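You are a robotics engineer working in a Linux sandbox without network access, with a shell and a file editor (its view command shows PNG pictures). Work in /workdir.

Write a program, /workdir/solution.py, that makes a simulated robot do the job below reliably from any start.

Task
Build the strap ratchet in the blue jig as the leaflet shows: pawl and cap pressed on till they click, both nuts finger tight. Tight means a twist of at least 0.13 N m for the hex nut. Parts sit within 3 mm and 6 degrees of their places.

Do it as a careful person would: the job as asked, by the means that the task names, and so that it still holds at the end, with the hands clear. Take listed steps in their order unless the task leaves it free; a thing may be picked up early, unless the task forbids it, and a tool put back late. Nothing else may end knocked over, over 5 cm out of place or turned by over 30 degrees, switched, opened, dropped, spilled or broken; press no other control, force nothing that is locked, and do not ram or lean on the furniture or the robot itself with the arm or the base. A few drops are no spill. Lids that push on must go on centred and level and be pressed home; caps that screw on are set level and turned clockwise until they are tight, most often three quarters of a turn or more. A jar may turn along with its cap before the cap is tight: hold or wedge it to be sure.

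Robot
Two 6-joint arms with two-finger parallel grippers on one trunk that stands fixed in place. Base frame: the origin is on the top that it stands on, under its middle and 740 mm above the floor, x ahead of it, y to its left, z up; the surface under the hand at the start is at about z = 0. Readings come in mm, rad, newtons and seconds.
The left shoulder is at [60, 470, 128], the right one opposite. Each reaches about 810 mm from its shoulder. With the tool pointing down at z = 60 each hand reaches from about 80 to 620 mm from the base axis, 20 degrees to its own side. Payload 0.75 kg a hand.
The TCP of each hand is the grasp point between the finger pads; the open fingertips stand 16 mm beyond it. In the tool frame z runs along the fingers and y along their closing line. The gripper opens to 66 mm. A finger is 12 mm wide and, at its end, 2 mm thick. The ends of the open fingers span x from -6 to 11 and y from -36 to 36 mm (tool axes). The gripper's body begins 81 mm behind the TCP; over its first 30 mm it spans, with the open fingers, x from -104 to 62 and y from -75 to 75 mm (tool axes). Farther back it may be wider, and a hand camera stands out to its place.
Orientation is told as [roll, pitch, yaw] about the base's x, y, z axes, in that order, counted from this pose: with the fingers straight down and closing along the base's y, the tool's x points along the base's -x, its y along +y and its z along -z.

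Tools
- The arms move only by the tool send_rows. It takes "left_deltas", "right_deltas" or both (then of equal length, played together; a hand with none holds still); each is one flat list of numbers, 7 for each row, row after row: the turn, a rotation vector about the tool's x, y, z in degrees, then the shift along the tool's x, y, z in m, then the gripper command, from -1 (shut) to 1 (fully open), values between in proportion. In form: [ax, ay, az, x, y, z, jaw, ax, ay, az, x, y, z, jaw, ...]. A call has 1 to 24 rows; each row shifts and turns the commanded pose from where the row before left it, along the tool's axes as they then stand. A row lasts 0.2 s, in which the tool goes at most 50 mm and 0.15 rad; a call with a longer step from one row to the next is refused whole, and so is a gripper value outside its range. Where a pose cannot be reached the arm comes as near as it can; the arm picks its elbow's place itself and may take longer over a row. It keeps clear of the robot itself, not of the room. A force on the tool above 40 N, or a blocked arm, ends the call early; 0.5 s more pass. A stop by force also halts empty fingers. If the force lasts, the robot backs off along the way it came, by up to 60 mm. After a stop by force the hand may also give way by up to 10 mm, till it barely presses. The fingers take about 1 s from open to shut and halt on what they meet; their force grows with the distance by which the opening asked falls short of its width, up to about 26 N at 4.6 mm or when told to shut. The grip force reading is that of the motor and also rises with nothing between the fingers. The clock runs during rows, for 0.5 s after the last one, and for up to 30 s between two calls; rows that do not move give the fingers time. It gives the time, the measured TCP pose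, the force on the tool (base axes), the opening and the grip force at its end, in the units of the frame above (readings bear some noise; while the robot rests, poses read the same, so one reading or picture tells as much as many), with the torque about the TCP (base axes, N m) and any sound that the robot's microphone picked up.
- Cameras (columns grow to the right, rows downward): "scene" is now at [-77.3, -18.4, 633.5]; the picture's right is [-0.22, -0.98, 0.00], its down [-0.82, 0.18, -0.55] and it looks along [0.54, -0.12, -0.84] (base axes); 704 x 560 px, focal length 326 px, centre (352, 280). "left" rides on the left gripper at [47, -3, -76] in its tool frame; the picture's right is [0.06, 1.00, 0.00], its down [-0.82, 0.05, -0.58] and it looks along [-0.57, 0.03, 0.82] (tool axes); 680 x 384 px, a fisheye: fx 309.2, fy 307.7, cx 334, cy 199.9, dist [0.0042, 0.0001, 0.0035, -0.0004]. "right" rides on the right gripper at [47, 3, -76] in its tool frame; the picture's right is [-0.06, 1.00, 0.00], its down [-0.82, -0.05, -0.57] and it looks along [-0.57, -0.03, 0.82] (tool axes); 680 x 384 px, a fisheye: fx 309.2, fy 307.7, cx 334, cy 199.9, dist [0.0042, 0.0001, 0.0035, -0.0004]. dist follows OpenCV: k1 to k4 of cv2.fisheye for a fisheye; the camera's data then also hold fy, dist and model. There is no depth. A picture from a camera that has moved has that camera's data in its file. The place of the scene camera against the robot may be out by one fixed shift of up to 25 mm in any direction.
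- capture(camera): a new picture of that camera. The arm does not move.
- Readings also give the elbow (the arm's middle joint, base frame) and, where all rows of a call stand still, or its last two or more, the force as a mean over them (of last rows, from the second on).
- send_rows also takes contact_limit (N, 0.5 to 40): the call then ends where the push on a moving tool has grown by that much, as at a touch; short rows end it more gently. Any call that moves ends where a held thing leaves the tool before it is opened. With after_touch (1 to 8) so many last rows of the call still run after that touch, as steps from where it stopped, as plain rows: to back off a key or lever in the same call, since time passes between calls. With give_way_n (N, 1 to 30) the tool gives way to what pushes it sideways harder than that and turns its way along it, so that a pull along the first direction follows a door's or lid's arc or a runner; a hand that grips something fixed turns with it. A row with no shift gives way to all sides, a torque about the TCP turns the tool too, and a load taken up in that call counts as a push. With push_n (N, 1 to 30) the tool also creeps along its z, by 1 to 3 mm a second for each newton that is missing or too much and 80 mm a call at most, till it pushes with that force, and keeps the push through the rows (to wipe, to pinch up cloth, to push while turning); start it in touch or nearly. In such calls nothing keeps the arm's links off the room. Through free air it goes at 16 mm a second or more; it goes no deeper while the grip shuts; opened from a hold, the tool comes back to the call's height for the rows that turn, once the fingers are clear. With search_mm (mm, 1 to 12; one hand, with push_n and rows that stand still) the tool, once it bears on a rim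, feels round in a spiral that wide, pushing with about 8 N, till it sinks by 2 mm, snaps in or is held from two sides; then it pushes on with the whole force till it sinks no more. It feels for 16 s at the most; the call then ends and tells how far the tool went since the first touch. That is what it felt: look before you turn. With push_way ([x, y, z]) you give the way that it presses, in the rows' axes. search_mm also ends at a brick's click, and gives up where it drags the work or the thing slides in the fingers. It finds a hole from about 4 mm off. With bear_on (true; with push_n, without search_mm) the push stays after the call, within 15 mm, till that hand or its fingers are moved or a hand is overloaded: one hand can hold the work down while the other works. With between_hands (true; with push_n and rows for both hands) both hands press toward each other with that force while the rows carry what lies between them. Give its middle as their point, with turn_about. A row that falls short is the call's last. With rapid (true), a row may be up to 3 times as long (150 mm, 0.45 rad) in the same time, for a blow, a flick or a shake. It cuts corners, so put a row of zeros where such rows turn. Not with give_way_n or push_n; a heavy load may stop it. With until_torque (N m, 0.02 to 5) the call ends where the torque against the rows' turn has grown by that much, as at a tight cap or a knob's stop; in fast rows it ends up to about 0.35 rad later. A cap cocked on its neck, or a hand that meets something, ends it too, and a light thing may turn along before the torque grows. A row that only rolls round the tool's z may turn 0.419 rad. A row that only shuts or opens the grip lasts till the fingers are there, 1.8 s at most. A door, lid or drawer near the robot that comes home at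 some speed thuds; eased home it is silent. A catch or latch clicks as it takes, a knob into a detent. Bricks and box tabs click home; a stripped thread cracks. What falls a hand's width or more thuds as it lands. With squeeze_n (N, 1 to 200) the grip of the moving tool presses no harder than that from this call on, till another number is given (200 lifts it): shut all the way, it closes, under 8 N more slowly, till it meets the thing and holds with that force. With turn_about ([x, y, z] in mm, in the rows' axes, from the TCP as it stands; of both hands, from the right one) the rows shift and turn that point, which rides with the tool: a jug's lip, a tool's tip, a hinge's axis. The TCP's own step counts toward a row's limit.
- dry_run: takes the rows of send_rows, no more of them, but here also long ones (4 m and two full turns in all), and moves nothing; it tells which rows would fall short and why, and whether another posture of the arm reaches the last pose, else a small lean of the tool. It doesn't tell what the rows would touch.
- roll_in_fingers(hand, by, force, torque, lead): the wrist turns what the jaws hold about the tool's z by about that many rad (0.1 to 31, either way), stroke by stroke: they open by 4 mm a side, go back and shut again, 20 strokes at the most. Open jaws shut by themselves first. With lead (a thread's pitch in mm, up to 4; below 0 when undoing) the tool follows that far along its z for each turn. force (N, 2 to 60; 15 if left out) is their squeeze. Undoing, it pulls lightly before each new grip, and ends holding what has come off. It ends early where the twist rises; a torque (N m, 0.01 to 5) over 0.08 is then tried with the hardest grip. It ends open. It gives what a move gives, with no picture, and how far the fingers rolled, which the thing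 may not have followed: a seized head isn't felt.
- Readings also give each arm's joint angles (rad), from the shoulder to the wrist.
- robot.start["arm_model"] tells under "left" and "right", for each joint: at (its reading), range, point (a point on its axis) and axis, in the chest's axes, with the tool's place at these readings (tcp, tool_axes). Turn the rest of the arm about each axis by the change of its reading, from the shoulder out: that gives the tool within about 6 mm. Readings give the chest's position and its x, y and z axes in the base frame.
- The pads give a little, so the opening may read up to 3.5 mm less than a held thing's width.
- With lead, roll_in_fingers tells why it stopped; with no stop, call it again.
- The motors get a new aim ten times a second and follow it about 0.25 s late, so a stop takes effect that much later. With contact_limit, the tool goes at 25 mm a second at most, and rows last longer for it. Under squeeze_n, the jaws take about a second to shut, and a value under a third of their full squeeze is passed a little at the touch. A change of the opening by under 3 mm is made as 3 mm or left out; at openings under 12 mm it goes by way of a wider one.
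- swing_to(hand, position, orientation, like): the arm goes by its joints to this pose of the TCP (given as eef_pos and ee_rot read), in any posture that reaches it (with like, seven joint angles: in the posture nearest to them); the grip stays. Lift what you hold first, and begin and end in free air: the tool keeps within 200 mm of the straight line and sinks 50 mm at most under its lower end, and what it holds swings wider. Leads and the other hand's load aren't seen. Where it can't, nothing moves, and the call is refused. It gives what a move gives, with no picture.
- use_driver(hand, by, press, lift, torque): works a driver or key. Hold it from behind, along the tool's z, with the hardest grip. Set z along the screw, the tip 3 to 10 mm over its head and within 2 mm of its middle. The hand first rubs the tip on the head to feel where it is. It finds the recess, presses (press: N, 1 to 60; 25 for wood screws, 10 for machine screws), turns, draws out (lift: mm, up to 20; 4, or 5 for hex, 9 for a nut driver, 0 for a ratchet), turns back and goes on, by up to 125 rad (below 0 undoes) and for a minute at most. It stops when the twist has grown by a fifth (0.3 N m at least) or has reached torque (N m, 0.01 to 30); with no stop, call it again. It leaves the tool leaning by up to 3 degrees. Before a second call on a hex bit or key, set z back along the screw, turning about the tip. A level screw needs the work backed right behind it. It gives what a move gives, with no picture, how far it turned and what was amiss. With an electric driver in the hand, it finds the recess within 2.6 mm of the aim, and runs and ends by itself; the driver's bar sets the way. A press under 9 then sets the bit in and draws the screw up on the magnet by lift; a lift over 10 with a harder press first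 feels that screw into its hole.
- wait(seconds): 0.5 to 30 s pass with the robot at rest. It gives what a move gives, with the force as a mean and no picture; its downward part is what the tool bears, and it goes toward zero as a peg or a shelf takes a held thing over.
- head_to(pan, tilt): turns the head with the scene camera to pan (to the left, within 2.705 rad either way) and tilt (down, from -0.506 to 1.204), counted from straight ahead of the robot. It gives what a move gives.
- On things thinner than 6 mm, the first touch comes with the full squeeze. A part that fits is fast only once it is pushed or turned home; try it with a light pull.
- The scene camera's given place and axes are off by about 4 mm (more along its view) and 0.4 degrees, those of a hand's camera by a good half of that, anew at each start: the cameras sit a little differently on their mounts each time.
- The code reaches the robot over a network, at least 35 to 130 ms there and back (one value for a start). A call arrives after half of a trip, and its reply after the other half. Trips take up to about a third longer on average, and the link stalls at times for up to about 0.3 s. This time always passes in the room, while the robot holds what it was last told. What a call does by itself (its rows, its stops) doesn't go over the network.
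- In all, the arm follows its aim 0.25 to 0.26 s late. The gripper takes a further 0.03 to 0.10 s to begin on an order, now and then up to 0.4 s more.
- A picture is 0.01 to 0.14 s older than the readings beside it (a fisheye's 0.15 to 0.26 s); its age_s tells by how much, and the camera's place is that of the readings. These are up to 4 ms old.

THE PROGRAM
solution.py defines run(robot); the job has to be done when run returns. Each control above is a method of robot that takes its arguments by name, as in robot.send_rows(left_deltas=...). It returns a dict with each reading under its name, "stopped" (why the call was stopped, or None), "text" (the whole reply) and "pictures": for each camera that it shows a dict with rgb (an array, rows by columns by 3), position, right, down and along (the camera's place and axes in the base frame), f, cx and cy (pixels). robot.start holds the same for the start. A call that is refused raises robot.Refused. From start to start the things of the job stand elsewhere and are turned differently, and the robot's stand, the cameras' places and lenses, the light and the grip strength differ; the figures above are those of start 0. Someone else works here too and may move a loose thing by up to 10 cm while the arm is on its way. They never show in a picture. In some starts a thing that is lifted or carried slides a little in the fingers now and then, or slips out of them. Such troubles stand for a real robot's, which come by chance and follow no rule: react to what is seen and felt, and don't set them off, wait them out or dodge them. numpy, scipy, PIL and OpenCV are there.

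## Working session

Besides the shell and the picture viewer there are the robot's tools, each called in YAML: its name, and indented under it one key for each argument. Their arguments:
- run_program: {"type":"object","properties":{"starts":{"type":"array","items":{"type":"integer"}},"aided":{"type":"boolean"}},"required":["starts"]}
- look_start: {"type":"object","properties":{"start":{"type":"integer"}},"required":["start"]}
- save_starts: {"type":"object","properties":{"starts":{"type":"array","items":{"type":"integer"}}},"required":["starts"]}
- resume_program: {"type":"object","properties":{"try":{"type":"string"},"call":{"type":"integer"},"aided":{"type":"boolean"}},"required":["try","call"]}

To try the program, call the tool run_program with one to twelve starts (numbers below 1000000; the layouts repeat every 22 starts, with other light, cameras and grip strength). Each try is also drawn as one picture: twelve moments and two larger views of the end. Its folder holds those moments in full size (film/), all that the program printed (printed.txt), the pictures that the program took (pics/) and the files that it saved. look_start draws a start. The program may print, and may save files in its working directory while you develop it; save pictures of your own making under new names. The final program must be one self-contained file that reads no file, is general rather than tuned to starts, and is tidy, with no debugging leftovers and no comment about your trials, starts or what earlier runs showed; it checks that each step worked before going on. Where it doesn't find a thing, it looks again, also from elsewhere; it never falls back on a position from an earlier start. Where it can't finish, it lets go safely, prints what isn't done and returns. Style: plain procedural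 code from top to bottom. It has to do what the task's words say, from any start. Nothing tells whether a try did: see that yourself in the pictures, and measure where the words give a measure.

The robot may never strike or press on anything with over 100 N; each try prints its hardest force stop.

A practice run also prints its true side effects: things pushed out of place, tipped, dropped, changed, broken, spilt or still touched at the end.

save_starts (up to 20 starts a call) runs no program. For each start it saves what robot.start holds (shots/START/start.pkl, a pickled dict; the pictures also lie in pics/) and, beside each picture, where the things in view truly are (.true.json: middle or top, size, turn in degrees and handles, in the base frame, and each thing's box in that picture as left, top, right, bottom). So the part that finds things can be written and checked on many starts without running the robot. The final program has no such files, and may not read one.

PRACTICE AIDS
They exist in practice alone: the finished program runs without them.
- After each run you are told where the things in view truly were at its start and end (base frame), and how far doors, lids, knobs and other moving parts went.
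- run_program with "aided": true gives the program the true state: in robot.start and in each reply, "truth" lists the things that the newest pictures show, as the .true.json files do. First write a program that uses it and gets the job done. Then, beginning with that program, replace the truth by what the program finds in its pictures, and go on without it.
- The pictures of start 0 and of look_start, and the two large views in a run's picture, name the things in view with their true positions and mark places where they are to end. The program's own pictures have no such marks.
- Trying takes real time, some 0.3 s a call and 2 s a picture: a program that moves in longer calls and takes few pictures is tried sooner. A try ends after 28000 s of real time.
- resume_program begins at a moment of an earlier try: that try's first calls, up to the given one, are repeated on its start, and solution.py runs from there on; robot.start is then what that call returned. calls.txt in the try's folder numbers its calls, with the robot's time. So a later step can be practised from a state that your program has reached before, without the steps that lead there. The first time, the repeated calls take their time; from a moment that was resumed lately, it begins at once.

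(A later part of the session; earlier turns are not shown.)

```bash
cd /workdir; cat src/d_look.py src/e_find.py
```

```text
# ---------------------------------------------------------------- measuring

def look(arm):
    """A new picture of the hand's camera, with the camera's pose and the fingers that hide a part of it."""
    time.sleep(0.15)
    picture = robot.capture(camera=arm.hand)["pictures"][arm.hand]
    return dict(picture, hand=arm.hand, joints=joints(arm, arm.told), eye=tool(arm) @ arm.mount,
                cover=fingers(inv(arm.mount), arm.opening))


def before_camera(picture, things):
    return picture["cover"] + [(part, inv(picture["eye"]) @ T) for part, T in things]


def sheen(picture, T):
    """The share of the spool's shaft, at T before the camera, that has a pale ridge. When it lies, its sides mirror
    the table and have weak edges."""
    axis, across = apply(T, np.arange(16, 95, 4)[:, None] * Z), unit(np.cross(T[:3, 3], T[:3, 2]))
    uv = pixels(picture, axis[:, None] + np.array([-17, -8.5, 8.5, 17, -4, 0, 4])[:, None] * across)
    blue, shown = sample(picture["rgb"][..., 2].astype(np.float32), uv), in_picture(picture, uv).all(1)
    paler = blue[:, 4:].max(1)[:, None] > [1.25, 1.08, 1.08, 1.25] * blue[:, :4]
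    return paler.mean(1) ** 2 @ shown / max(shown.sum(), 1)


def measure(picture, part, T, doubt, others=(), reaches=(5, 3, 2), start=None):
    """Fits a part that is expected at T. Returns its pose, the covariance and the share of its edges found."""
    view = inv(picture["eye"])
    fit, covariance, found = refine(picture, part, view @ (T if start is None else start),
                                    before_camera(picture, others), view @ T, doubt, reaches)
    if part is LYING_SPOOL and found:
        found = 0.4 * found + 0.65 * sheen(picture, fit)
    return picture["eye"] @ fit, covariance, found


def gradients(picture):
    """The products of the picture's slopes, from which the contrast across any direction follows."""
    tones = tones_of(picture)
    if "slopes" not in latest:
        soft = cv2.GaussianBlur(tones, (0, 0), 1.2)
        gx, gy = (cv2.Sobel(soft, cv2.CV_32F, *order) / 8 for order in ((1, 0), (0, 1)))
        latest["slopes"] = np.dstack([(gx * gx).sum(2), 2 * (gx * gy).sum(2), (gy * gy).sum(2)])
    return latest["slopes"]


def search(picture, part, guesses, reach, others=()):
    """Slides each guess over the picture by up to `reach` pixels. Returns scores and poses, the best first."""
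    steps = np.arange(-reach, reach + 1, 2.0)
    slides = np.array(list(product(steps, steps)))
    cover, results = before_camera(picture, others), []
    for guess in guesses:
        T = inv(picture["eye"]) @ guess
        points, tangents = visible_edges(picture, part, T, cover)
        if len(points) < 8:
            continue
        some = np.linspace(0, len(points) - 1, min(len(points), 130 if reach else 900)).astype(int)
        uv, n, lengths = project_edges(picture, T, points[some], tangents[some])
        slopes = sample(gradients(picture), uv + slides[:, None])
        contrast = np.sqrt(np.einsum("ijk,jk->ij", slopes, np.c_[n[:, 0] ** 2, n.prod(1), n[:, 1] ** 2]).clip(0))
        scores = contrast / (contrast + 0.03) @ lengths / lengths.sum()
        middle = apply(T, points.mean(0))
        ways = np.cross(unit(middle), [X, Y])
        rates = pixels(picture, middle + np.cross(ways, middle) * 1e-3) - pixels(picture, middle)
        turn = np.linalg.solve(rates.T * 1e3, slides[scores.argmax()]) @ ways
        results.append((scores.max(), picture["eye"] @ pose(turn=turn) @ T))
    return sorted(results, key=lambda result: -result[0])


def nearer(picture, T, middle, factor):
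    """The pose with its point `middle` at another distance from the camera."""
    return moved(T, (apply(T, middle) - picture["eye"][:3, 3]) * (factor - 1))


# ---------------------------------------------------------------- calibration

def overview():
    """Finds the blue jig and the leaflet's page with the scene camera, to within some centimetres."""
    for pan, tilt in ((0, 1.0), (0.3, 0.9), (-0.3, 0.9)):
        robot.head_to(pan=pan, tilt=tilt)
        time.sleep(0.2)
        picture = robot.capture(camera="scene")["pictures"]["scene"]
        keep("scene", dict(picture, eye=camera_pose(picture)))  #D
        cell.jig = cell.jig_guess = jig_in_scene(picture)
        if cell.jig is not None:
            cell.furniture.append((LEAFLET, leaflet_in_scene(picture)))
            return
    raise Trouble("the jig is not in sight")


def scene_values(picture, image, points):
    return sample(image, pixels(picture, apply(inv(camera_pose(picture)), points)))


def jig_in_scene(picture):
    grid = np.stack(np.meshgrid(np.arange(100, 560, 2.0), np.arange(-400, 400, 2.0), 12.0), -1)[:, :, 0]
    red, green, blue = np.moveaxis(scene_values(picture, picture["rgb"], grid).astype(float), -1, 0)
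    count, labels = cv2.connectedComponents(((blue > 1.2 * red) & (blue > 1.05 * green)).astype(np.uint8))
    for k in range(1, count):
        middle, sides, angle = cv2.minAreaRect(grid[labels == k][:, :2].astype(np.float32))
        if 240 < max(sides) < 330 and 55 < min(sides) < 130:
            yaw = wrap(np.radians(angle + 90 * (sides[1] > sides[0])) + np.pi / 2, np.pi) - np.pi / 2
            return flat(*middle, 0, yaw) @ pose(-7 * X)
    return None


def leaflet_in_scene(picture):
    """The pose at which the page is white inside its border and not outside of it."""
    tones = cv2.GaussianBlur(tones_of(picture), (0, 0), 1.5)
    paper = (tones[..., 0] - 2.5 * np.abs(tones[..., 1])).clip(0.3, 1.2)
    inner, outer = (loop(np.array([(-210, -97, 0), (210, -97, 0), (210, 37, 265), (-210, 37, 265)])
                         + k * np.array([(1, 0.45, 0.9), (-1, 0.45, 0.9), (-1, -0.45, -0.9), (1, -0.45, -0.9)]))[::9, :3]
                    for k in (7, -7))
    places = np.array(list(product(range(420, 800, 6), range(-400, 400, 6), [0])))
    best = (-np.inf, None)
    for yaw in np.radians(np.arange(-114, -65, 3)):
        inside, outside = (scene_values(picture, paper, places[:, None] + apply(flat(0, 0, 0, yaw), points)).mean(1)
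                           for points in (inner, outer))
        k = np.argmax(inside - outside)
        best = max(best, ((inside - outside)[k], flat(*places[k], yaw)), key=lambda result: result[0])
    return best[1]


def viewpoint(arm, point, yaw, distance, lean=0.0, aside=0.0, slant=0.3):
    """A tool pose from which the camera sees the point at this distance, `slant` rad off the tool's axis, swung
    toward the shoulder as far as the arm and the furniture ask; None if there is none."""
    R = Rotation.from_euler("xyz", (aside, -lean, yaw)).as_matrix() @ DOWN
    wish = pose(point - R @ (arm.mount[:3, 3] + distance * np.array([-np.sin(slant), 0, np.cos(slant)])), R)
    for swing in np.arange(0, 0.8, 0.1):
        T = raised(arm, about(point, swing * np.cross(unit((point - arm.shoulder) * [1, 1, 0]), Z)) @ wish, 150)
        if strain(arm, T) < np.inf and leeway(arm, [T], 40)[0] > 30:
            return T
    return None


def bearing(arm, point):
    return np.arctan2(*(point - arm.shoulder)[1::-1])


def find_mount(arm, pictures):
    """Finds the camera's place on the gripper from the open fingertips."""
    tips, told, results = fingertips_shape(arm.opening), inv(arm.told_mount), []
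    for picture in pictures:
        picture = dict(picture, eye=np.eye(4), cover=[])
        guess = search(picture, tips, [moved(told, k * Z) for k in (-6, -3, 0, 3, 6)], 22)[0][1]
        guess = pose(guess[:3, 3], told[:3, :3])
        fit, _, found = measure(picture, tips, told, spread(3.5, 0.003), reaches=(6, 4, 2), start=guess)
        results.append((found, six(inv(told) @ fit)))
    fit = np.median([fit for found, fit in results if found >= np.median([r[0] for r in results])], 0)
    arm.tip_mount = arm.mount = inv(told @ pose(fit[:3], fit[3:]))


def fit_arms():
    """Fits the joints' offsets, the cameras' mounts and the jig's pose to all the sightings of the jig."""
    doubts = np.r_[25, 25, 3, 0.1, np.tile([0.015] * 3 + [0.04] * 3 + [0.5] * 3 + [0.003] * 3, 2)]

    def unpack(u):
        v = u * doubts
        cell.jig = flat(*(cell.jig_guess[:3, 3] + v[:3]), yaw_of(cell.jig_guess) + v[3])
        for arm, w in zip(arms.values(), v[4:].reshape(2, 12)):
            arm.offsets, arm.mount = w[:6], getattr(arm, "tip_mount", arm.told_mount) @ pose(w[6:9], w[9:])

    def misses(u):
        unpack(u)
        return np.concatenate([u] + [
            weight @ six(inv(forward(arms[hand], q + arms[hand].offsets) @ arms[hand].mount @ seen) @ cell.jig)
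            for hand, q, seen, weight in cell.sightings])

    unpack(least_squares(misses, np.zeros(len(doubts)), loss="soft_l1", f_scale=2, ftol=1e-4).x)


def sight_jig(arm, picture, sure):
    """Adds the jig's pose in this picture to the sightings."""
    turns, factors = ((0,), (1,)) if sure else (np.arange(-3, 4) * 0.03, (0.93, 0.965, 1, 1.035, 1.07))
    fits = []
    for way in (0,) if cell.sightings else HALF_TURNS:
        guesses = [nearer(picture, cell.jig @ about(7 * X, (a + way) * Z), 15 * Z, k) for a in turns for k in factors]
        fits += [measure(picture, JIG, T, spread(20, 0.15), reaches=(7, 5, 3, 2))
                 for _, T in search(picture, JIG, guesses, 30 if sure else 64)[:3]]
    T, covariance, found = max(fits, key=lambda fit: fit[2], default=(None, None, 0))
    say("sight", arm.hand, np.array([fit[2] for fit in fits])); keep("sight", picture)  #D
    if found > 0.6:
        if T[:3, 0] @ cell.jig_guess[:3, 0] < 0:
            cell.jig_guess = cell.jig_guess @ about(7 * X, np.pi * Z)
        weight = np.linalg.cholesky(np.linalg.inv(covariance + spread(0.5, 0.003))).T
        cell.sightings.append((arm.hand, joints(arm, arm.told), inv(picture["eye"]) @ T, weight))
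        fit_arms()
    return found > 0.6


def calibrate(arm):
    """Looks at the jig from several sides to learn the arm's offsets."""
    pictures, seen = [], 0
    for yaw, lean, aside, distance in ((0, 0, 0, 290), (0.9, 0.2, 0, 240), (0.3, -0.15, 0.3, 220), (-0.9, 0.2, 0, 240),
                                       (-0.3, 0.5, -0.3, 220), (0, 0.1, 0, 200)):
        middle = apply(cell.jig, (7, 0, 15))
        T = viewpoint(arm, middle, bearing(arm, middle) / 2 + yaw, distance, lean, aside)
        if T is not None:
            travel(arm, T)
            pictures.append(look(arm))
            seen += sight_jig(arm, pictures[-1], seen > 1)
    if seen < 3:
        raise Trouble(f"the {arm.hand} camera does not find the jig")
    find_mount(arm, pictures)
    fit_arms()
    return pictures


# ---------------------------------------------------------------- finding the parts

# The least and the most brightness, red over green and green over blue of a paint. Upright steel mirrors the table.
MIRROR = (0.6, -0.2, -0.08), (9, 0.55, 0.42)
STEEL, BLACK = ((0.6, -0.2, -0.08), (9, 0.3, 0.3)), ((0, -0.2, -0.15), (1.05, 0.3, 0.3))
BRASS, SHEET_BRASS = ((0.4, -0.1, 0.45), (9, 0.65, 2)), ((0.3, -0.1, 0.32), (9, 0.65, 2))
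ORANGE, RED = ((0.3, 0.7, 0.33), (9, 2, 2)), ((0.3, 0.55, -0.3), (9, 2, 0.33))
LYING = np.pi / 2

# Per part: its paint, the height and radii of its rings, the turns in which it looks different, and the tilts and
# spins with which it may rest when it does not stand. A part that could pass for a piece of another comes after it.
LOOKS = {
    "lower handle arm": (STEEL, 4, (11.45, 20), np.arange(36) * np.pi / 18, []),
    "lower frame plate": (SHEET_BRASS, 4, (11.45, 21), np.arange(36) * np.pi / 18, []),
    "upper frame plate": (SHEET_BRASS, 4, (11.45, 21), np.arange(36) * np.pi / 18, []),
    "upper handle arm": (STEEL, 4, (11.45, 20), np.arange(36) * np.pi / 18, []),
    "wheel": (STEEL, 4, (11.4, 23), np.arange(36) * np.pi / 36, []),
    "spool": (MIRROR, 9.8, (15,), np.arange(8) * np.pi / 8, [(LYING + 0.05, np.pi / 2)]),
    "grip": (ORANGE, 70, (6.2, 13.9), [0], [(LYING, 0)]),
    "sleeve": (BRASS, 54, (6.3, 9.45), [0], [(LYING, 0)]),
    "pawl": (RED, 12.9, (3.1, 8.9), ANY_TURN, [(LYING, 1.72), (LYING, -0.95), (LYING, 3.44), (np.pi, 0)]),
    "cap": (BLACK, 11, (15.35,), [0], [(0.45, 0), (LYING, 0)]),
    "nut": (STEEL, 12, (6, 10.2), ANY_TURN[:4], list(product((0.4, 0.75), (0, np.pi / 6))) + [(LYING, np.pi / 6)]),
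}
TABLE = np.array([(x, y, 0) for x in range(0, 650, 30) for y in range(-630, 631, 30)
                  if np.hypot(x - 60, abs(y) - 470) < 680], float)
SKINS = {name: skin(part, 3) for name, part in SHAPES.items()}

# Where the parts lie on their stands.
STANDS = ((BOARD, [("wheel", flat(x, 0, 21, a)) for x in (-60, 40) for a in HALF_TURNS]),
          (REST, [("lower handle arm", flat(-57.5, 110, 21, 0)), ("lower frame plate", flat(50, 35, 21, np.pi)),
                  ("upper frame plate", flat(50, -40, 21, np.pi)), ("upper handle arm", flat(-57.5, -115, 21, 0))]))


def standing(without=None):
    """All that stands on the table, as pairs of shape and pose."""
    return (cell.furniture + [(cell.assembly, cell.jig)]
            + [(part.shape, part.pose) for part in cell.loose if part is not without])


def forget(part):
    cell.loose = [other for other in cell.loose if other is not part]


def painted(tones, paint):
    colours = np.concatenate([tones[..., :1], tones[..., 1:] / (tones[..., :1] + 0.1)], -1)
    return ((colours + cell.slack > paint[0]) & (colours - cell.slack < paint[1])).all(-1)


def from_above(picture):
    """The picture as a camera in its place would take it looking straight down: the rays, the tones and the edges,
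    as vectors that turn twice as fast as the edges do."""
    tones = tones_of(picture)
    if "above" not in latest:
        steps = np.arange(-340, 340) / 300
        rays = np.stack(np.meshgrid(steps, steps, -1.0), -1)[:, :, 0]
        uv = pixels(picture, rays @ picture["eye"][:3, :3])
        inside = in_picture(picture, uv) & (size(rays) < 1.55)
        crop = np.ix_(inside.any(1), inside.any(0))
        tones = sample(tones, uv[crop])
        gx, gy = (cv2.Sobel(tones, cv2.CV_32F, *order) / 8 for order in ((1, 0), (0, 1)))
        edges = np.array([(gx * gx - gy * gy).sum(2), 2 * (gx * gy).sum(2)])
        edges *= inside[crop] / (np.hypot(*edges) + (0.03 * (tones[..., 0] + 0.3)) ** 2)
        latest["above"] = rays[crop], tones, edges
    return latest["above"]


def best_spots(picture, scores, least, z):
    """The points at the height z where the scores, seen from above, have their peaks and nothing known stands."""
    eye, peaks = picture["eye"][:3, 3], (scores == cv2.dilate(scores, np.ones((21, 21)))) & (scores > least)
    points = eye + from_above(picture)[0][peaks][np.argsort(-scores[peaks])] * (eye[2] - z)
    points = points[~hidden(apply(inv(picture["eye"]), points), np.zeros(3), before_camera(picture, standing()))][:8]
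    known = [(part.shape, part.pose) for part in cell.loose]
    return [point for point in points if clearance(point[None], known) > 0][:4]


def ring_spots(picture, radii, z):
    radii = np.array(radii) * 300 / (picture["eye"][2, 3] - z)
    x, y = np.meshgrid(*[np.arange(-int(radii.max()) - 3, int(radii.max()) + 4)] * 2)
    band = sum(np.exp(-((np.hypot(x, y) - r) / 1.2) ** 2) / r for r in radii)
    kernels = np.array([x * x - y * y, 2 * x * y]) * band / band.sum() / (x * x + y * y + 1e-6)
    scores = sum(cv2.filter2D(edges, -1, kernel) for edges, kernel in zip(from_above(picture)[2], kernels))
    return best_spots(picture, scores, 0.42 if len(radii) > 1 else 0.28, z)


def paint_spots(picture, paint):
    _, tones, edges = from_above(picture)
    share, detail, *common = (cv2.GaussianBlur(image.astype(np.float32), (0, 0), 2000 / picture["eye"][2, 3])
                              for image in (painted(tones, paint), np.hypot(*edges), *edges))
    return best_spots(picture, share * (detail - np.hypot(*common)), 0.03, 10)


def middle_of(part):
    return apply(part.pose, part.shape["middle"])


def lowest(name, T):
    return apply(T, SHAPES[name]["corners"])[:, 2].min()


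def shape_at(name, T):
    return LYING_SPOOL if name == "spool" and tilt_of(T) > 1 else SHAPES[name]


def fit_part(picture, name, T, things, tilt=0.005):
    """Fits a loose part from a rough pose, trying its turns. Returns the pose and the share of its edges found."""
    part, doubt = shape_at(name, T), restate(spread(8, [tilt, tilt, 0.25]), pose(turn=T[:3, :3].T))
    doubt += spread(0, [0, 0, 0.1 * (name == "pawl")])
    best = measure(picture, part, T, doubt, things, (6, 4, 2))
    if name in ("spool", "wheel", "pawl") and abs(T[2, 2]) > 0.5 and best[2] > 0.4:
        step = 0.06 if name == "pawl" else np.pi / 14
        turned = search(picture, part, [best[0] @ pose(turn=k * step * Z) for k in range(-7, 7)], 0, things)
        best = max([best] + [measure(picture, part, U, doubt, things, (4, 2)) for _, U in turned[:2]],
                   key=lambda fit: fit[2])
    return best[0], best[2]


def at_rest(name, T):
    """The pose T, righted, laid flat or set on its head where it is nearly so."""
    tilt = tilt_of(T)
    rest = 0 if tilt < 0.6 else tilt if tilt < 1.2 else LYING + 0.05 * (name == "spool") if tilt < 2.5 else np.pi
    return about(apply(T, SHAPES[name]["middle"]), (rest - tilt) * unit(np.cross(Z, T[:3, 2]))) @ T


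def turned_over(name):
    middle = SHAPES[name]["middle"]
    return about(middle, np.pi * unit(middle * [1, 1, 0] + 0.01 * X))


def fit_resting(picture, name, T, things):
    """Fits a loose part that stands or lies flat, or leans where that fits much better. Some look much the same when
    they are upside down."""
    fits = []
    for U in [T] + [T @ turned_over(name)] * int(name in ("wheel", "pawl") and abs(T[2, 2]) > 0.5):
        held, sure = fit_part(picture, name, at_rest(name, U), things)
        free, found = fit_part(picture, name, U, things, 0.15)
        leans = found > sure + 0.15 and size(turn_of(free @ inv(held))[:2]) > 0.06
        fits.append((free, found) if leans else (at_rest(name, held), sure))
    return max(fits, key=lambda fit: fit[1] + 0.05 * (fit[0][2, 2] > 0))


def paint_shows(picture, name, T, others):
    """The share of the part at T that is in view, if the picture has the part's paint there; else 0."""
    points = apply(inv(picture["eye"]) @ T, SKINS[name])
    uv = pixels(picture, points)
    shown = in_picture(picture, uv) & ~hidden(points, np.zeros(3), before_camera(picture, others))
    return shown.any() and shown.mean() * painted(np.median(sample(tones_of(picture), uv[shown]), 0), LOOKS[name][0])


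def likeness(picture, name, T, found):
    """How well the picture shows the part at T, of whose edges that share was found."""
    part, shown = shape_at(name, T), paint_shows(picture, name, T, standing())
    if shown < 0.6 or clearance(apply(T, SKINS[name]), [(JIG, cell.jig)], 0) < -4:
        return 0.0
    upper = dict(part, edges=part["edges"][part["edges"][:, 2] > 4.5])
    if len(upper["edges"]) and found > 0.6 and tilt_of(T) < 1:
        if measure(picture, upper, T, spread(0.3, 0.003), reaches=(2,))[2] < 0.55:
            return 0.0
    return found + 0.08 * ("lower" in name) + 0.06 * (name == "pawl") - 0.2 * (1 - shown)


def upright_finds(picture, name):
    """The score, name, pose and camera's place for each place where the picture may show the part standing."""
    (_, height, radii, turns, _), finds = LOOKS[name], []
    floor = 14 if height == 4 else 4
    for spot in ring_spots(picture, radii, floor + height):
        for _, T in search(picture, SHAPES[name], [flat(*spot[:2], floor, a) for a in turns], 0)[:1]:
            T, found = fit_part(picture, name, T, standing())
            finds.append((likeness(picture, name, T, found), name, levelled(T), picture["eye"][:3, 3]))
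    return finds


def judge(picture, name, T):
    """The same for one rough pose."""
    T, found = fit_resting(picture, name, T, standing())
    return likeness(picture, name, T, found) * (-12 < lowest(name, T) < 30), name, T, picture["eye"][:3, 3]


def tipped_finds(picture, name, T):
    """The same for the poses near a rough one, also tipped a little, as on the edge of a stand."""
    guesses = [T @ about(SHAPES[name]["middle"], turn) for turn in product((0, 0.13, -0.13), (0, 0.13, -0.13), [0])]
    return [judge(picture, name, U) for U in [T] + [U for _, U in search(picture, shape_at(name, T), guesses, 24)[:3]]]


def fallen_finds(picture, name, spots):
    """The same for the part lying or leaning at these spots, a long one also with either of its ends there."""
    part, finds = SHAPES[name], []
    ends = np.unique(np.array([-1, 0, 1]) * max(part["middle"][2] - 12, 0))
    stances = [pose(turn=Rotation.from_euler("ZYZ", (a, *stance)).as_matrix()) @ pose(end * Z - part["middle"])
               for a in np.arange(0, 2 * np.pi, 0.131 if len(ends) > 1 else 0.262) for stance in LOOKS[name][4]
               for end in ends]
    for spot in spots if stances else ():
        guesses = [moved(T, (*spot[:2], -lowest(name, T))) for T in stances]
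        reach = int(3500 / size(spot - picture["eye"][:3, 3]))
        finds += [judge(picture, name, T) for _, T in search(picture, shape_at(name, stances[0]), guesses, reach)[:4]]
    return finds


def sort_out(finds, names, least):
    """The parts of these names that the finds show, each in a place of its own, and the names that are left."""
    parts, names = [], list(names)
    for score, name, T, eye in sorted(finds, key=lambda find: (list(LOOKS).index(find[1]), -find[0])):
        if name in names and score > least:
            middle = apply(T, [SHAPES[name]["middle"]])
            others = cell.furniture + [(part.shape, part.pose) for part in cell.loose + parts]
            taken = any(size((T - part.pose)[:2, 3]) < 6 for part in cell.loose + parts)
            if not taken and clearance(middle, others) > 8 and not hidden(middle, eye, others)[0]:
                parts.append(SimpleNamespace(name=name, shape=SHAPES[name], pose=T))
                parts[-1].score = score  #D
                names.remove(name)
    return parts, names


def in_view(picture, points):
    """Which points of the table the picture shows from near and from steeply above."""
    local, cover = apply(inv(picture["eye"]), points), before_camera(picture, cell.furniture)
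    seen = in_picture(picture, pixels(picture, local), 28) & (size(local) < min(1.3 * picture["eye"][2, 3], 450))
    for aside in (-22 * X, 22 * X, 22 * Y):
        seen[seen] = ~hidden(local[seen] + aside, np.zeros(3), cover)
    return seen


def find_stands(pictures):
    """Finds the board and the rest from the parts that lie on them."""
    for stand, slots in STANDS:
        guesses = [levelled(part.pose @ inv(slot)) for part in cell.loose for name, slot in slots if name == part.name]
        if guesses:
            points = apply(guesses[0], skin(stand, 40))
            views = sorted(pictures, key=lambda picture: -in_view(picture, points).sum())[:3]
            fits = [[measure(picture, stand, T, spread([3, 3, 1], [0.002, 0.002, 0.02]), standing(), (6, 3))
                     for picture in views] for T in guesses]
            say("stand", np.array([sum(fit[2] for fit in some) for some in fits]))  #D
            T = max(max(fits, key=lambda some: sum(fit[2] for fit in some)), key=lambda fit: fit[2])[0]
            cell.stands.append((stand, flat(*T[:2, 3], 0, yaw_of(T))))
            cell.slots += [(name, cell.stands[-1][1] @ slot) for name, slot in slots]


def list_views(lens):
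    """The poses from which the hands can look down on the table, each with the points of it that it shows."""
    cell.views = []
    for arm, far, angle, turn in product(arms.values(), range(170, 600, 100), np.arange(-0.7, 1.8, 0.35), (0, 1.3, -1.3)):
        heading = -arm.side * angle
        T = viewpoint(arm, apply(flat(*arm.shoulder[:2], 0, heading), far * X), heading + turn, 330, slant=0.2)
        if T is not None and passable(arm, T):
            seen = in_view(dict(lens, eye=T @ arm.mount, cover=fingers(inv(arm.mount), OPEN)), TABLE)
            cell.views.append(SimpleNamespace(hand=arm.hand, pose=T, seen=seen, worth=1.0))


def look_from(arm, T):
    use(arm)
    arm.jaw = OPEN
    travel(arm, T)
    return look(arm)


def look_at(point, distance, arm=None):
    """A picture of the point from near, taken with this arm if it can, else with the nearer one."""
    for arm in sorted(arms.values(), key=lambda each: (each is not arm, size(point - each.shoulder))):
        for turn in (0, 0.8, -0.8, 1.6, -1.6):
            T = viewpoint(arm, point, bearing(arm, point) + turn, distance, slant=0.25)
            if T is not None and passable(arm, T):
                return look_from(arm, T)
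    return None


def sweep(names, unseen, pictures):
    """Adds to the pictures till the parts are found standing or the unseen points of the table have been seen.
    Returns the names of those not found, and all the finds."""
    finds, tried, hand = [], set(), None
    for picture in pictures:
        unseen = unseen & ~in_view(picture, TABLE)
    while True:
        parts, missing = sort_out(finds, names, 0.77)
        jobs = [job for job in product(range(len(pictures)), sorted(missing)) if job not in tried]
        view = max(cell.views, key=lambda view: (view.seen & unseen).sum() * view.worth * (1 + (view.hand == hand)))
        if jobs:
            tried.add(jobs[0])
            finds += upright_finds(pictures[jobs[0][0]], jobs[0][1])
        elif missing and (view.seen & unseen).sum() > 2:
            pictures.append(look_from(arms[view.hand], view.pose))
            keep("scan", pictures[-1])  #D
            hand, view.worth, unseen = view.hand, view.worth / 3, unseen & ~view.seen & ~in_view(pictures[-1], TABLE)
        else:
            cell.loose += parts
            say("sweep", len(pictures), "unseen", unseen.sum(), "missing", missing, " ".join("%s %.2f" % (p.name[:7], p.score) for p in parts))  #D
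            return missing, finds


def look_closer(name, hints, pictures, least):
    """Takes a near look at the hints, and where the pictures may show the part lying, leaning or on its stand.
    Returns whether it is found."""
    for picture in pictures:
        if LOOKS[name][4]:
            hints = hints + fallen_finds(picture, name, paint_spots(picture, LOOKS[name][0]))
        else:
            rough = [find[2] for find in upright_finds(picture, name)]
            rough += [T for meant, T in cell.slots if meant == name and in_view(picture, T[None, :3, 3])[0]]
            hints = hints + [hint for T in rough for hint in tipped_finds(picture, name, T)]
    for hint in sort_out(hints, [name] * 5, 0.6)[0]:
        picture = look_at(middle_of(hint), 190)
        if picture:
            finds = tipped_finds(picture, name, hint.pose) + upright_finds(picture, name)
            finds += fallen_finds(picture, name, [middle_of(hint)])
            parts = sort_out(finds, [name], np.clip(least + 0.78 - hint.score, 0.58, least))[0]
            say("hint", name, "%.2f" % hint.score, middle_of(hint), "near", " ".join("%.2f/%.0f" % (f[0], 57.3 * tilt_of(f[2])) for f in finds)); keep("hint", picture, name=name, T=(parts or [hint])[0].pose)  #D
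            if parts:
                cell.loose += parts
                return True
    return False


def seek(names, near=None, pictures=()):
    """Finds the parts of these names: first round the point `near`, then all over the table, and then once more with
    some slack for a camera's blur and colour cast."""
    rounds = [(160, 0.78, 0)] * (near is not None) + [(np.inf, 0.78, 0), (np.inf, 0.68, 0.12)]
    for radius, least, cell.slack in rounds:
        pictures = list(pictures)
        names, finds = sweep(names, size((TABLE - (0 if near is None else near))[:, :2]) < radius, pictures)
        if not cell.stands:
            find_stands(pictures)
        names, pictures = [name for name in names if not look_closer(name, finds, pictures, least)], ()
        if not names:
            return
    raise Failure("not found: " + ", ".join(names))
```

```bash
cd /workdir; cat src/f_plan.py src/g_hand.py
```

```text
# ---------------------------------------------------------------- choosing a grasp

LEANS = (0, 0.17, -0.17, 0.35, -0.35, 0.52, -0.52)
# With other leans these parts would hide their seats from the camera.
FINE_LEANS = {"spool": LEANS[:6], "lower handle arm": LEANS[:4] + LEANS[5:6], "pawl": LEANS[:5], "nut": (0,)}
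STEEP_LEANS = tuple(side * lean for lean in (0.7, 0.85, 1.0, 1.3, 1.57, 1.85) for side in (1, -1))

# Per part: the point between the pads, the height of the fingertips, the width there and the tool's turns on the part.
GRASPS = {
    "spool": ((0, 0, 36), 24, 22, [a for a in ANY_TURN if abs(np.sin(a)) < 0.8]),
    "lower handle arm": ((115, 0, 28), 16, 12, [a for a in ANY_TURN if abs(np.sin(a)) > 0.9]),
    "wheel": ((0, 0, 2), -3.5, 48, [a + np.pi / 14 for a in np.arange(14) * np.pi / 7]),
    "lower frame plate": ((24, 0, 46), 34, 34, HALF_TURNS),
    "grip": ((0, 0, 30), 18, 28, ANY_TURN),
    "sleeve": ((0, 0, 28), 16, 19, ANY_TURN),
    "upper frame plate": ((46, 0, 2), -4, 37, HALF_TURNS),
    "upper handle arm": ((52, 0, 2), -4, 36, HALF_TURNS),
    "cap": ((0, 0, 7), 2.5, 31, ANY_TURN),
    "pawl": ((0, 0, 8.5), 4.5, 18, [a for a in ANY_TURN if np.cos(a + 0.35) < -0.8]),
    "nut": ((0, 0, 7), 2.5, 19, np.arange(6) * np.pi / 3),
}
PAD_X, TIP_Z = 3.8, 15.8


def grasp_pose(point, tips, turn, lean, pad=PAD_X):
    """The tool's pose that has the point between the pads and the lowest corner of the fingertips at this height, or
    no lower where the tool leans far."""
    corner = 5.2 * abs(np.sin(lean)) + 1.5 * (abs(lean) > 1.2) + 2.2 * (abs(lean) > 1.7)
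    beyond = (point[2] - tips - corner) / np.cos(lean) if abs(lean) < 0.6 else 6
    height = max(point[2], tips + corner + beyond * np.cos(lean))
    return flat(*point[:2], height, turn) @ pose(turn=-lean * Y) @ pose(turn=DOWN) @ pose((-pad, 0, beyond - TIP_Z))


def passable(arm, T):
    """Whether the arm keeps clear of its own base and of the camera's pole round this pose."""
    if joints(arm, T)[2] < 2.3 and size(T[:2, 3]) > 200:
        return True
    if size(T[:2, 3]) < 200 and leeway(arm, descent(arm, T, 200)).min() < 8:
        return False
    T = moved(T, 4 * unit((arm.shoulder - T[:3, 3]) * [1, 1, 0]) - 5 * Z)
    over, there = (joints(arm, U) - arm.offsets for U in (raised(arm, T, 200), T))
    aims = [forward(arm, q) for q in [*np.linspace(joints(arm, arm.aim), over, 6)[1:], there]]
    answer = robot.dry_run(**rows_for(arm, arm.aim, aims))["text"]
    return "fall short" not in answer or "other arm" in answer


def room(T, opening, things, rise=60):
    """How far the gripper stays from the things on its way straight down to T."""
    points = apply(T, gripper_points(opening))
    if points[:, 2].min() < -4 or apply(T, BODY_SKIN)[:, 2].min() < 8:
        return 0
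    return clearance(np.vstack([points + z * Z for z in np.linspace(0, rise, 4)]), things, 12)


def grasps(name, leans, T):
    """The tool's poses on a part that is taken or set down at the height and with the tilt of T."""
    point, tips, _, turns = GRASPS[name]
    if tips < 0 and T[2, 3] < 15:
        tips, leans = -0.5, [lean for lean in leans if not 0.2 < abs(lean) < 0.6 or tilt_of(T) > 0.3]
    if tilt_of(T) > 1.2:
        turns = np.arctan2(T[2, 1], T[2, 0]) + HALF_TURNS
    return np.array([grasp_pose(point, tips, turn, lean, 0 if name == "nut" and not lean else PAD_X)
                     for turn, lean in product(turns, leans)])


def awkward_grasps(name, T):
    """Grasps that are good enough to get a part out of a tight spot: toward an end, at any turn, or canted."""
    half = SHAPES[name]["middle"][2]
    if tilt_of(T) > 2.5:
        holds = turned_over(name) @ grasps(name, STEEP_LEANS[:6], np.eye(4))
        return np.vstack([holds, pose(turn=np.pi * Z) @ holds]) if name == "pawl" else holds
    if tilt_of(T) > 1.2:
        ends = [0] + [k * half - GRASPS[name][0][2] for k in (0.4, 1.6) if half > 25]
        spins = (0, 0.15, -0.15, 0.3, -0.3) if name in ("grip", "sleeve", "spool", "cap") else (0,)
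        return np.array([pose(along * Z, spin * Z) @ G for along, spin in product(ends, spins)
                         for G in grasps(name, LEANS + STEEP_LEANS, T)])
    if name in ("spool", "pawl"):
        return np.array([pose(turn=a * Z) @ G for a in ANY_TURN[::6] for G in grasps(name, LEANS[:5], T)])
    return np.array([pose(along * X) @ G @ about(TIP_Z * Z, cant * X) for G in grasps(name, LEANS[:3], T)
                     for along in ((0, -25, 32) if "upper" in name else (0,)) for cant in (0, 0.13, -0.13, 0.25, -0.25)])


def effort(arm, places, holds, rise):
    """How ill it suits the arm to come down on each of the places (rows) with each of the grasps (columns)."""
    T = np.array(places)[:, None] @ holds
    lean, cant = np.arccos(np.clip(-T[..., 2, 2], -1, 1)), np.abs(T[..., 2, 1])
    return strain(arm, T) + strain(arm, moved(T, rise * Z)) + np.where(lean < 1.1, 1.25 * lean + 3 * cant, np.inf)


def weariness(arm, poses):
    """A due for each of the poses that the hand has tried in vain, or nearly so, more than once in this step."""
    count = np.zeros(len(poses))
    for T in (T for hand, T in cell.tried if hand == arm.hand):
        alike = (poses[:, :3, :3] * T[:3, :3]).sum((1, 2)) > 2.95
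        count += (size(poses[:, :3, 3] - T[:3, 3]) < 30) * (1 + alike)
    return (count - 2).clip(0)


def jaw_for(part):
    """How far the fingers open to come down round the part."""
    return OPEN if 0.1 < tilt_of(part.pose) < 1.2 and part.shape["middle"][2] > 25 else min(GRASPS[part.name][2] + 12, OPEN)


def plan(part, holds, places, dues, rise):
    """The best way to take the part with one of the grasps to one of the places, each with its due, from `rise` above.
    Returns its cost, and the arm, the grasp and the place."""
    hands, width = list(arms.values()), GRASPS[part.name][2]
    costs = np.array([effort(arm, [part.pose], holds, 35) + effort(arm, places, holds, rise)
                      + weariness(arm, part.pose @ holds) + np.reshape(dues, (-1, 1)) for arm in hands])
    things, best, rooms = standing(part) + cell.stands, (np.inf, None), {}
    for h, p, g in zip(*np.unravel_index(np.argsort(costs, None), costs.shape)):
        arm, P, G = hands[h], places[p], holds[g]
        if costs[h, p, g] >= best[0]:
            break
        if (h, g) not in rooms:
            gap = room(part.pose @ G, jaw_for(part), things)
            rooms[h, g] = gap if gap > 1 and passable(arm, part.pose @ G) else 0
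        if rooms[h, g] and costs[h, p, g] + 6 / rooms[h, g] - 0.5 < best[0]:
            gap = room(P @ G, min(width + 8, OPEN), things, rise)
            cost = costs[h, p, g] + 6 / min(rooms[h, g], 3 + gap) - 0.5 if gap > 0 else np.inf
            if cost < best[0] and passable(arm, P @ G):
                best = (cost, (arm, G, P))
    return best


def free_spots(part, stance):
    """The poses in which the part, tilted as in `stance`, rests clear of everything on the table, each with a due for
    being near something or far away."""
    middle = apply(stance, part.shape["middle"])
    stance = moved(stance, -np.r_[middle[:2], lowest(part.name, stance)])
    things, outline, spots, dues = standing(part) + cell.stands, skin(part.shape, 12), [], []
    for x, y in product(range(125, 520, 35), range(-420, 421, 35)):
        for yaw in ANY_TURN[::2] if clearance(np.array([(x, y, 5)]), things) > 20 else ():
            gap = clearance(apply(flat(x, y, 0, yaw) @ stance, outline), things, 60)
            if gap > 18:
                spots.append(flat(x, y, 0, yaw) @ stance)
                far = size(((x, y, 0) - middle_of(part))[:2])
                dues.append(40 / gap + far / 500 + 2 * (far < 25))
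    return np.array(spots), np.array(dues)


def relay_spots(part, stance, holds, places, dues, rise):
    """The free spots that best suit going on with one of the grasps to one of the places, and their dues."""
    spots, own = free_spots(part, stance)
    costs = np.array([(effort(arm, places, holds, rise) + dues[:, None]).min(0) + effort(arm, spots, holds, 35)
                      for arm in arms.values()]).min(0)
    own += costs.min(1)
    some, things = np.argsort(own)[:500], standing(part) + cell.stands
    for k in some if tilt_of(stance) > 1.2 else ():
        own[k] += 5 * (room(spots[k] @ holds[costs[k].argmin()], OPEN, things) < 8)
    return spots[some], own[some]


def flipping_plans(part):
    """The best ways to get a wheel face up: to take it aslant and stand it on its rim so that it topples, else to get
    it out into the open first."""
    over, things = turned_over(part.name), standing(part) + cell.stands
    spots, dues = free_spots(part, pose(turn=1.38 * X))
    some = np.argsort(dues)[:1200]
    some = sorted(some, key=lambda k: clearance(apply(spots[k], [-25 * Z]) * [1, 1, 0], things, 50) < 45)[:400]
    spots = spots[some][:, None] @ np.array([pose(turn=k * np.pi / 7 * Z) for k in range(14)])
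    yield np.inf, None
    yield plan(part, awkward_grasps(part.name, over), moved(spots.reshape(-1, 4, 4), 6 * Z), dues[some].repeat(14), 25)
    yield plan(part, over @ awkward_grasps(part.name, part.pose @ over), *free_spots(part, over), 25)


def plans(part, places, rise):
    """The best ways to take the part to one of the places: straight there, else to stand on the table first, else to
    lie or stand better on it before that. What is upside down is laid on its side first."""
    name, tilt, dues = part.name, tilt_of(part.pose), np.zeros(len(places))
    leans = FINE_LEANS.get(name, LEANS)
    stance = pose(turn=part.pose[:3, :3]) if tilt < 2.5 else pose(turn=-LYING * Y) @ pose(turn=np.pi / 12 * Z)
    yield plan(part, grasps(name, leans, part.pose), places, dues, rise)
    spots, dues = relay_spots(part, np.eye(4), grasps(name, leans, np.eye(4)), places, dues, rise)
    holds = grasps(name, LEANS + STEEP_LEANS * int(tilt > 0.3), stance)
    yield plan(part, holds, spots, dues, 25)
    if tilt > 1.2:
        spots, dues = relay_spots(part, at_rest(name, stance), holds, spots, dues, 25)
    yield plan(part, awkward_grasps(name, part.pose), moved(spots, 6 * Z), dues, 25)


def choose(name, places, rise):
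    """The part of this name that gets to one of the places best, the stops that it needs on the table, and the way.
    Where a part lies and both its ends are alike, either may count as its top."""
    options = []
    for part in (part for part in cell.loose if part.name == name):
        alike = [pose(turn=a * Z) for a in (ANY_TURN[::6] if name == "cap" and tilt_of(part.pose) > 2.5 else [0])]
        if name in ("grip", "sleeve", "nut") and tilt_of(part.pose) > 1.2:
            alike.append(turned_over(name))
        for T in part.pose @ np.array(alike):
            part.pose = T
            ways = flipping_plans(part) if name == "wheel" and T[2, 2] < 0 else plans(part, places, rise)
            for stops, (cost, way) in enumerate(ways):
                options.append((cost + 3 * stops + size(T[:3, 3] - places[0][:3, 3]) / 500, T, part, stops, way))
                if cost < 6:
                    break
    _, T, part, stops, way = min(options, key=lambda option: option[0])
    part.pose = T
    if not way:
        forget(part)
        raise Trouble(f"no hand can get at the {name}")
    return part, stops, way


# ---------------------------------------------------------------- taking and setting down

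def held_pose(arm):
    return tool(arm) @ arm.grasp


def see_part(picture, part):
    """Measures a loose part anew, from near. Returns whether it is there."""
    things, eye, middle, T = standing(part), picture["eye"][:3, 3], part.shape["middle"], part.pose
    for reach in (40, 10):
        guesses = [about(apply(T, middle), a * Z) @ T for a in (0, -0.07, 0.07)]
        for _, U in search(picture, shape_at(part.name, T), guesses, reach, things)[:1]:
            ray, turned = apply(U, middle) - eye, flat(0, 0, 0, yaw_of(U @ inv(T))) @ T
            T = moved(turned, eye + ray * (middle_of(part) - eye)[2] / ray[2] - apply(turned, middle))
    T, found = fit_resting(picture, part.name, T, things)
    if part.name == "cap" and tilt_of(T) < 0.3:
        mouth = dict(part.shape, edges=loop(CAP_MOUTH))
        if measure(picture, mouth, T @ turned_over("cap"), spread(0.7, 0.01), things, (4, 2))[2] > 0.45:
            T = T @ turned_over("cap")
    say("seen", part.name, "found %.2f tilt %.0f" % (found, 57.3 * tilt_of(T)), six(inv(part.pose) @ T) * DEG); keep("seen " + part.name, picture, T=T, name=part.name)  #D
    if found > 0.5:
        part.pose = T
    return found > 0.5


def see_around(picture, part):
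    """Measures anew what stands next to the part."""
    for other in cell.loose:
        if other is not part and clearance(apply(part.pose, [GRASPS[part.name][0]]), [(other.shape, other.pose)], 60) < 60:
            T, found = fit_part(picture, other.name, other.pose, standing(other))
            if found > 0.7 and tilt_of(other.pose) < 0.01:
                other.pose = levelled(T)
    for k, (stand, T) in enumerate(cell.stands):
        T, _, found = measure(picture, stand, T, spread([3, 3, 2], [0.002, 0.002, 0.01]), standing(), (8, 5, 2))
        if found > 0.6:
            cell.stands[k] = stand, levelled(T)


def see_held(arm, picture):
    """Measures how the part sits in the fingers, where it may have turned or slid down. Returns whether it shows."""
    name, part, others = arm.held.name, shape_at(arm.held.name, held_pose(arm)), [(cell.assembly, cell.jig)]
    T, pads, point = held_pose(arm), tool(arm) @ pose((PAD_X, 0, 10)), np.array(GRASPS[name][0])
    near, wide = (restate(spread(*doubt), inv(T) @ pads) for doubt in (([1.5, 0.7, 1.5], [0.02, 0.05, 0.04]),
                                                                       ([3, 1, 3], [0.08, 0.15, 0.15])))
    best = measure(picture, part, T, near, others, (8, 5, 3, 2))
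    drops = np.arange(-9, part["corners"][:, 2].max() - apply(inv(T), pads[:3, 3])[2] + 8, 3)
    spins = np.arange(-9, 10) * 0.1 if name in ("pawl", "nut", "wheel", "lower handle arm") else ()
    for count in range(4):
        last, U = best, best[0]
        guesses = [pads @ pose((x, 0, z), b * Y) @ inv(pads) @ U
                   for x, z in ((0, 0), (0, -4), (0, 4), (-3, 0), (3, 0)) for b in np.arange(-3, 4) * 0.1]
        guesses += [U @ pose(-drop * Z) for drop in drops] + [U @ about(point, a * Z) for a in spins]
        if count == 1 and best[2] < 0.55:
            guesses = [pads @ pose(turn=b * Y) @ inv(pads) @ T @ pose(-drop * Z)
                       for drop in drops for b in np.arange(-12, 13) * 0.1]
        fits = [measure(picture, part, guess, wide, others, (8, 5, 3, 2))
                for _, guess in search(picture, part, guesses, 6 * (count > 0), others)[:8]]
        best = max(fits + [last], key=lambda fit: fit[2] + (0.06 - 0.04 * (count > 0)) * (fit is last))
        if best is last and (count or best[2] > 0.55):
            break
    say("  held found %.2f" % best[2], six(inv(pads) @ best[0] @ inv(T) @ pads) * DEG, "w", arm.opening, "rounds", count); keep("hand " + arm.held.name, picture, T=best[0], name=arm.held.name, was=T)  #D
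    if best[2] > 0.45:
        arm.grasp = inv(tool(arm)) @ best[0] @ pose(turn=-yaw_of(inv(T) @ best[0]) * (name == "spool") * Z)
    return best[2] > 0.45


def holds_well(arm, swing=0.3):
    """Looks whether the part still sits in the fingers much as it did."""
    before = inv(arm.grasp)
    shows = see_held(arm, look(arm))
    slide = apply(arm.grasp @ before, (PAD_X, 0, 10)) - (PAD_X, 0, 10)
    return shows and size(slide) < 9 and size(turn_of(before @ arm.grasp)[:2]) < swing


def home_in(arm, T, point):
    """Steers the tool's `point` down to where it lies at T, or till it bears on something. Returns how far above
    that it stays."""
    for count in range(7):
        off = apply(tool(arm), point) - apply(T, point)
        say("   down", off, "lag %.1f" % lag(arm))  #D
        if off[2] < 1.2 and size(off[:2]) < 0.9 + 0.15 * count or lag(arm) > 7:
            break
        steer(arm, moved(T, max(off[2] - 5, 0) * Z), point)
    return apply(tool(arm), point)[2] - apply(T, point)[2]


def take(arm, part, G, swing):
    """Picks the part up with the grasp G, in which it may swing by so much. Returns False where a near look calls for
    another plan, or where the part slid and has been put back."""
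    (point, _, width, _), before = GRASPS[part.name], part.pose
    top = apply(before, part.shape["corners"])[:, 2].max()
    picture = look_from(arm, raised(arm, before @ G, max((before @ G)[2, 3] + 55, top + 35)))
    cell.spot = middle_of(part)
    if not see_part(picture, part):
        forget(part)
        return False
    see_around(picture, part)
    T, change, arm.jaw = part.pose @ G, six(inv(before @ G) @ part.pose @ G), jaw_for(part)
    if size(change[:3]) > 15 or size(change[3:]) > 0.15 or room(T, arm.jaw, standing(part) + cell.stands) < 0.5:
        return False
    come_to(arm, moved(T, 4 * Z))
    short, arm.grasp = home_in(arm, T, np.array([PAD_X, 0, 10])), inv(G)
    if short < 4:
        if apply(T, gripper_points(0))[:, 2].min() < 1:
            sink(arm, part.pose, -5, 2.5, 2)
            shift(arm, max(lag(arm) - 1, 0) * Z, rest=0)
        set_jaw(arm, 0)
    forget(part)
    say("closed", arm.opening, "short %.1f" % short)  #D
    if not -6 < arm.opening - width < 3.5:
        raise Trouble(f"the fingers missed the {part.name}")
    arm.grasp, arm.held, part.width = inv(tool(arm)) @ part.pose, part, arm.opening
    arm.grasp = moved(arm.grasp, -apply(arm.grasp, point)[1] * Y)
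    rise(arm, 35)
    if not holds_well(arm, swing):
        say("SLID")  #D
        lay_down(arm)
    return arm.held is not None


def above(arm, target):
    """How far the held part is above its target."""
    return held_pose(arm)[2, 3] - target[2, 3]


def lead(arm, target, up):
    """One small move of the held part toward the place `up` above its target."""
    steer(arm, moved(target, up * Z) @ inv(arm.grasp), arm.grasp[:3, 3])
    status(arm, target, "   lead %.0f" % up)  #D


def sink(arm, target, to, step=3.0, firm=3.5):
    """Lowers the held part till it is `to` above its target, or till it bears on something so that the tool stays
    behind by `firm`. Returns whether it got there."""
    free = max(lag(arm), 0)
    while above(arm, target) > to:
        before = above(arm, target)
        depth = min(step, before - to + 2)
        if not shift(arm, -depth * Z, 8):
            return False
        status(arm, target, "   sink")  #D
        if before - above(arm, target) > max(0.6 * depth, depth - 4):
            free = max(lag(arm), 0)
        elif lag(arm) - free > firm:
            return False
    return True


def let_go(arm):
    """Opens the fingers and lifts them clear of the part."""
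    part, arm.held = arm.held, None
    part.pose = at_rest(part.name, held_pose(arm))
    cell.spot = middle_of(part)
    shift(arm, max(lag(arm), 0) * Z, rest=0)
    set_jaw(arm, arm.opening + 10)
    rise(arm, max(apply(part.pose, part.shape["corners"])[:, 2].max() + 30 - tool(arm)[2, 3], 45))
    return part


def hover(arm, T):
    """Carries the held part to a little above T."""
    T = T @ inv(arm.grasp)
    travel(arm, raised(arm, T, T[2, 3] + 30))


def set_down(arm, spot):
    """Sets the held part on the table. A wheel topples from its rim and has to be looked for again."""
    hover(arm, moved(spot, 12 * Z))
    if see_held(arm, look(arm)):
        T = moved(spot, 12 * Z) @ inv(arm.grasp)
        if strain(arm, T) == np.inf or not room(moved(T, -4 * Z), arm.opening, []):
            raise Trouble(f"the {arm.held.name} has turned in the fingers")
        come_to(arm, T)
    sink(arm, spot, -8, 4, 2.5)
    part = let_go(arm)
    if part.name != "wheel" or abs(part.pose[2, 2]) > 0.3:
        cell.loose.append(part)


def fetch(name, places, rise):
    """Takes a part of this name with a grasp that suits one of the places, if need be by way of the table.
    Returns the arm and the place."""
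    for _ in range(9):
        find_missing()
        part, stops, (arm, G, place) = choose(name, places, rise)
        say("=====", name, "stops", stops, arm.hand, "from", middle_of(part).round(), "tilt %.0f" % (57.3 * tilt_of(part.pose)), "lean %.0f" % (180 - 57.3 * tilt_of(G)), "turn %.0f" % (57.3 * yaw_of(G @ pose(turn=DOWN))), "to", place[:3, 3].round(), joints(arm, place @ G))  #D
        cell.tried.append((arm.hand, part.pose @ G))
        if take(arm, part, G, 0.6 if stops else 0.3):
            if not stops:
                return arm, place
            set_down(arm, place)
    raise Trouble(f"the {name} cannot be taken")


def back_off(arm):
    """Gets the hand up and free. What it holds goes back on the table: upright, else lying, else as it hangs."""
    if not arm.held:
        set_jaw(arm, max(arm.opening + 10, 30))
    rise(arm, max(235 - tool(arm)[2, 3], 1))
    if arm.held:
        part, G = arm.held, inv(arm.grasp)
        part.pose, across = held_pose(arm), unit(G[:3, 1] * [1, 1, 0])
        lying = [at_rest(part.name, pose(turn=k * LYING * across)) for k in (1, -1) if LOOKS[part.name][4]]
        for stance in [pose()] + lying + [part.pose]:
            spots, dues = free_spots(part, stance)
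            dues += effort(arm, spots, G[None], 25)[:, 0]
            for k in np.argsort(dues)[:min(np.isfinite(dues).sum(), 60)]:
                if room(moved(spots[k] @ G, 8 * Z), OPEN, standing() + cell.stands) > 3 and passable(arm, spots[k] @ G):
                    return set_down(arm, spots[k])
        set_down(arm, spots[dues.argmin()])


def lay_down(arm):
    """Lowers what the hand holds right where it is, and lets go of it when it rests."""
    if arm.held:
        sink(arm, pose(), 30, 20)
        sink(arm, pose(), -50, 5)
        cell.loose.append(let_go(arm))
```

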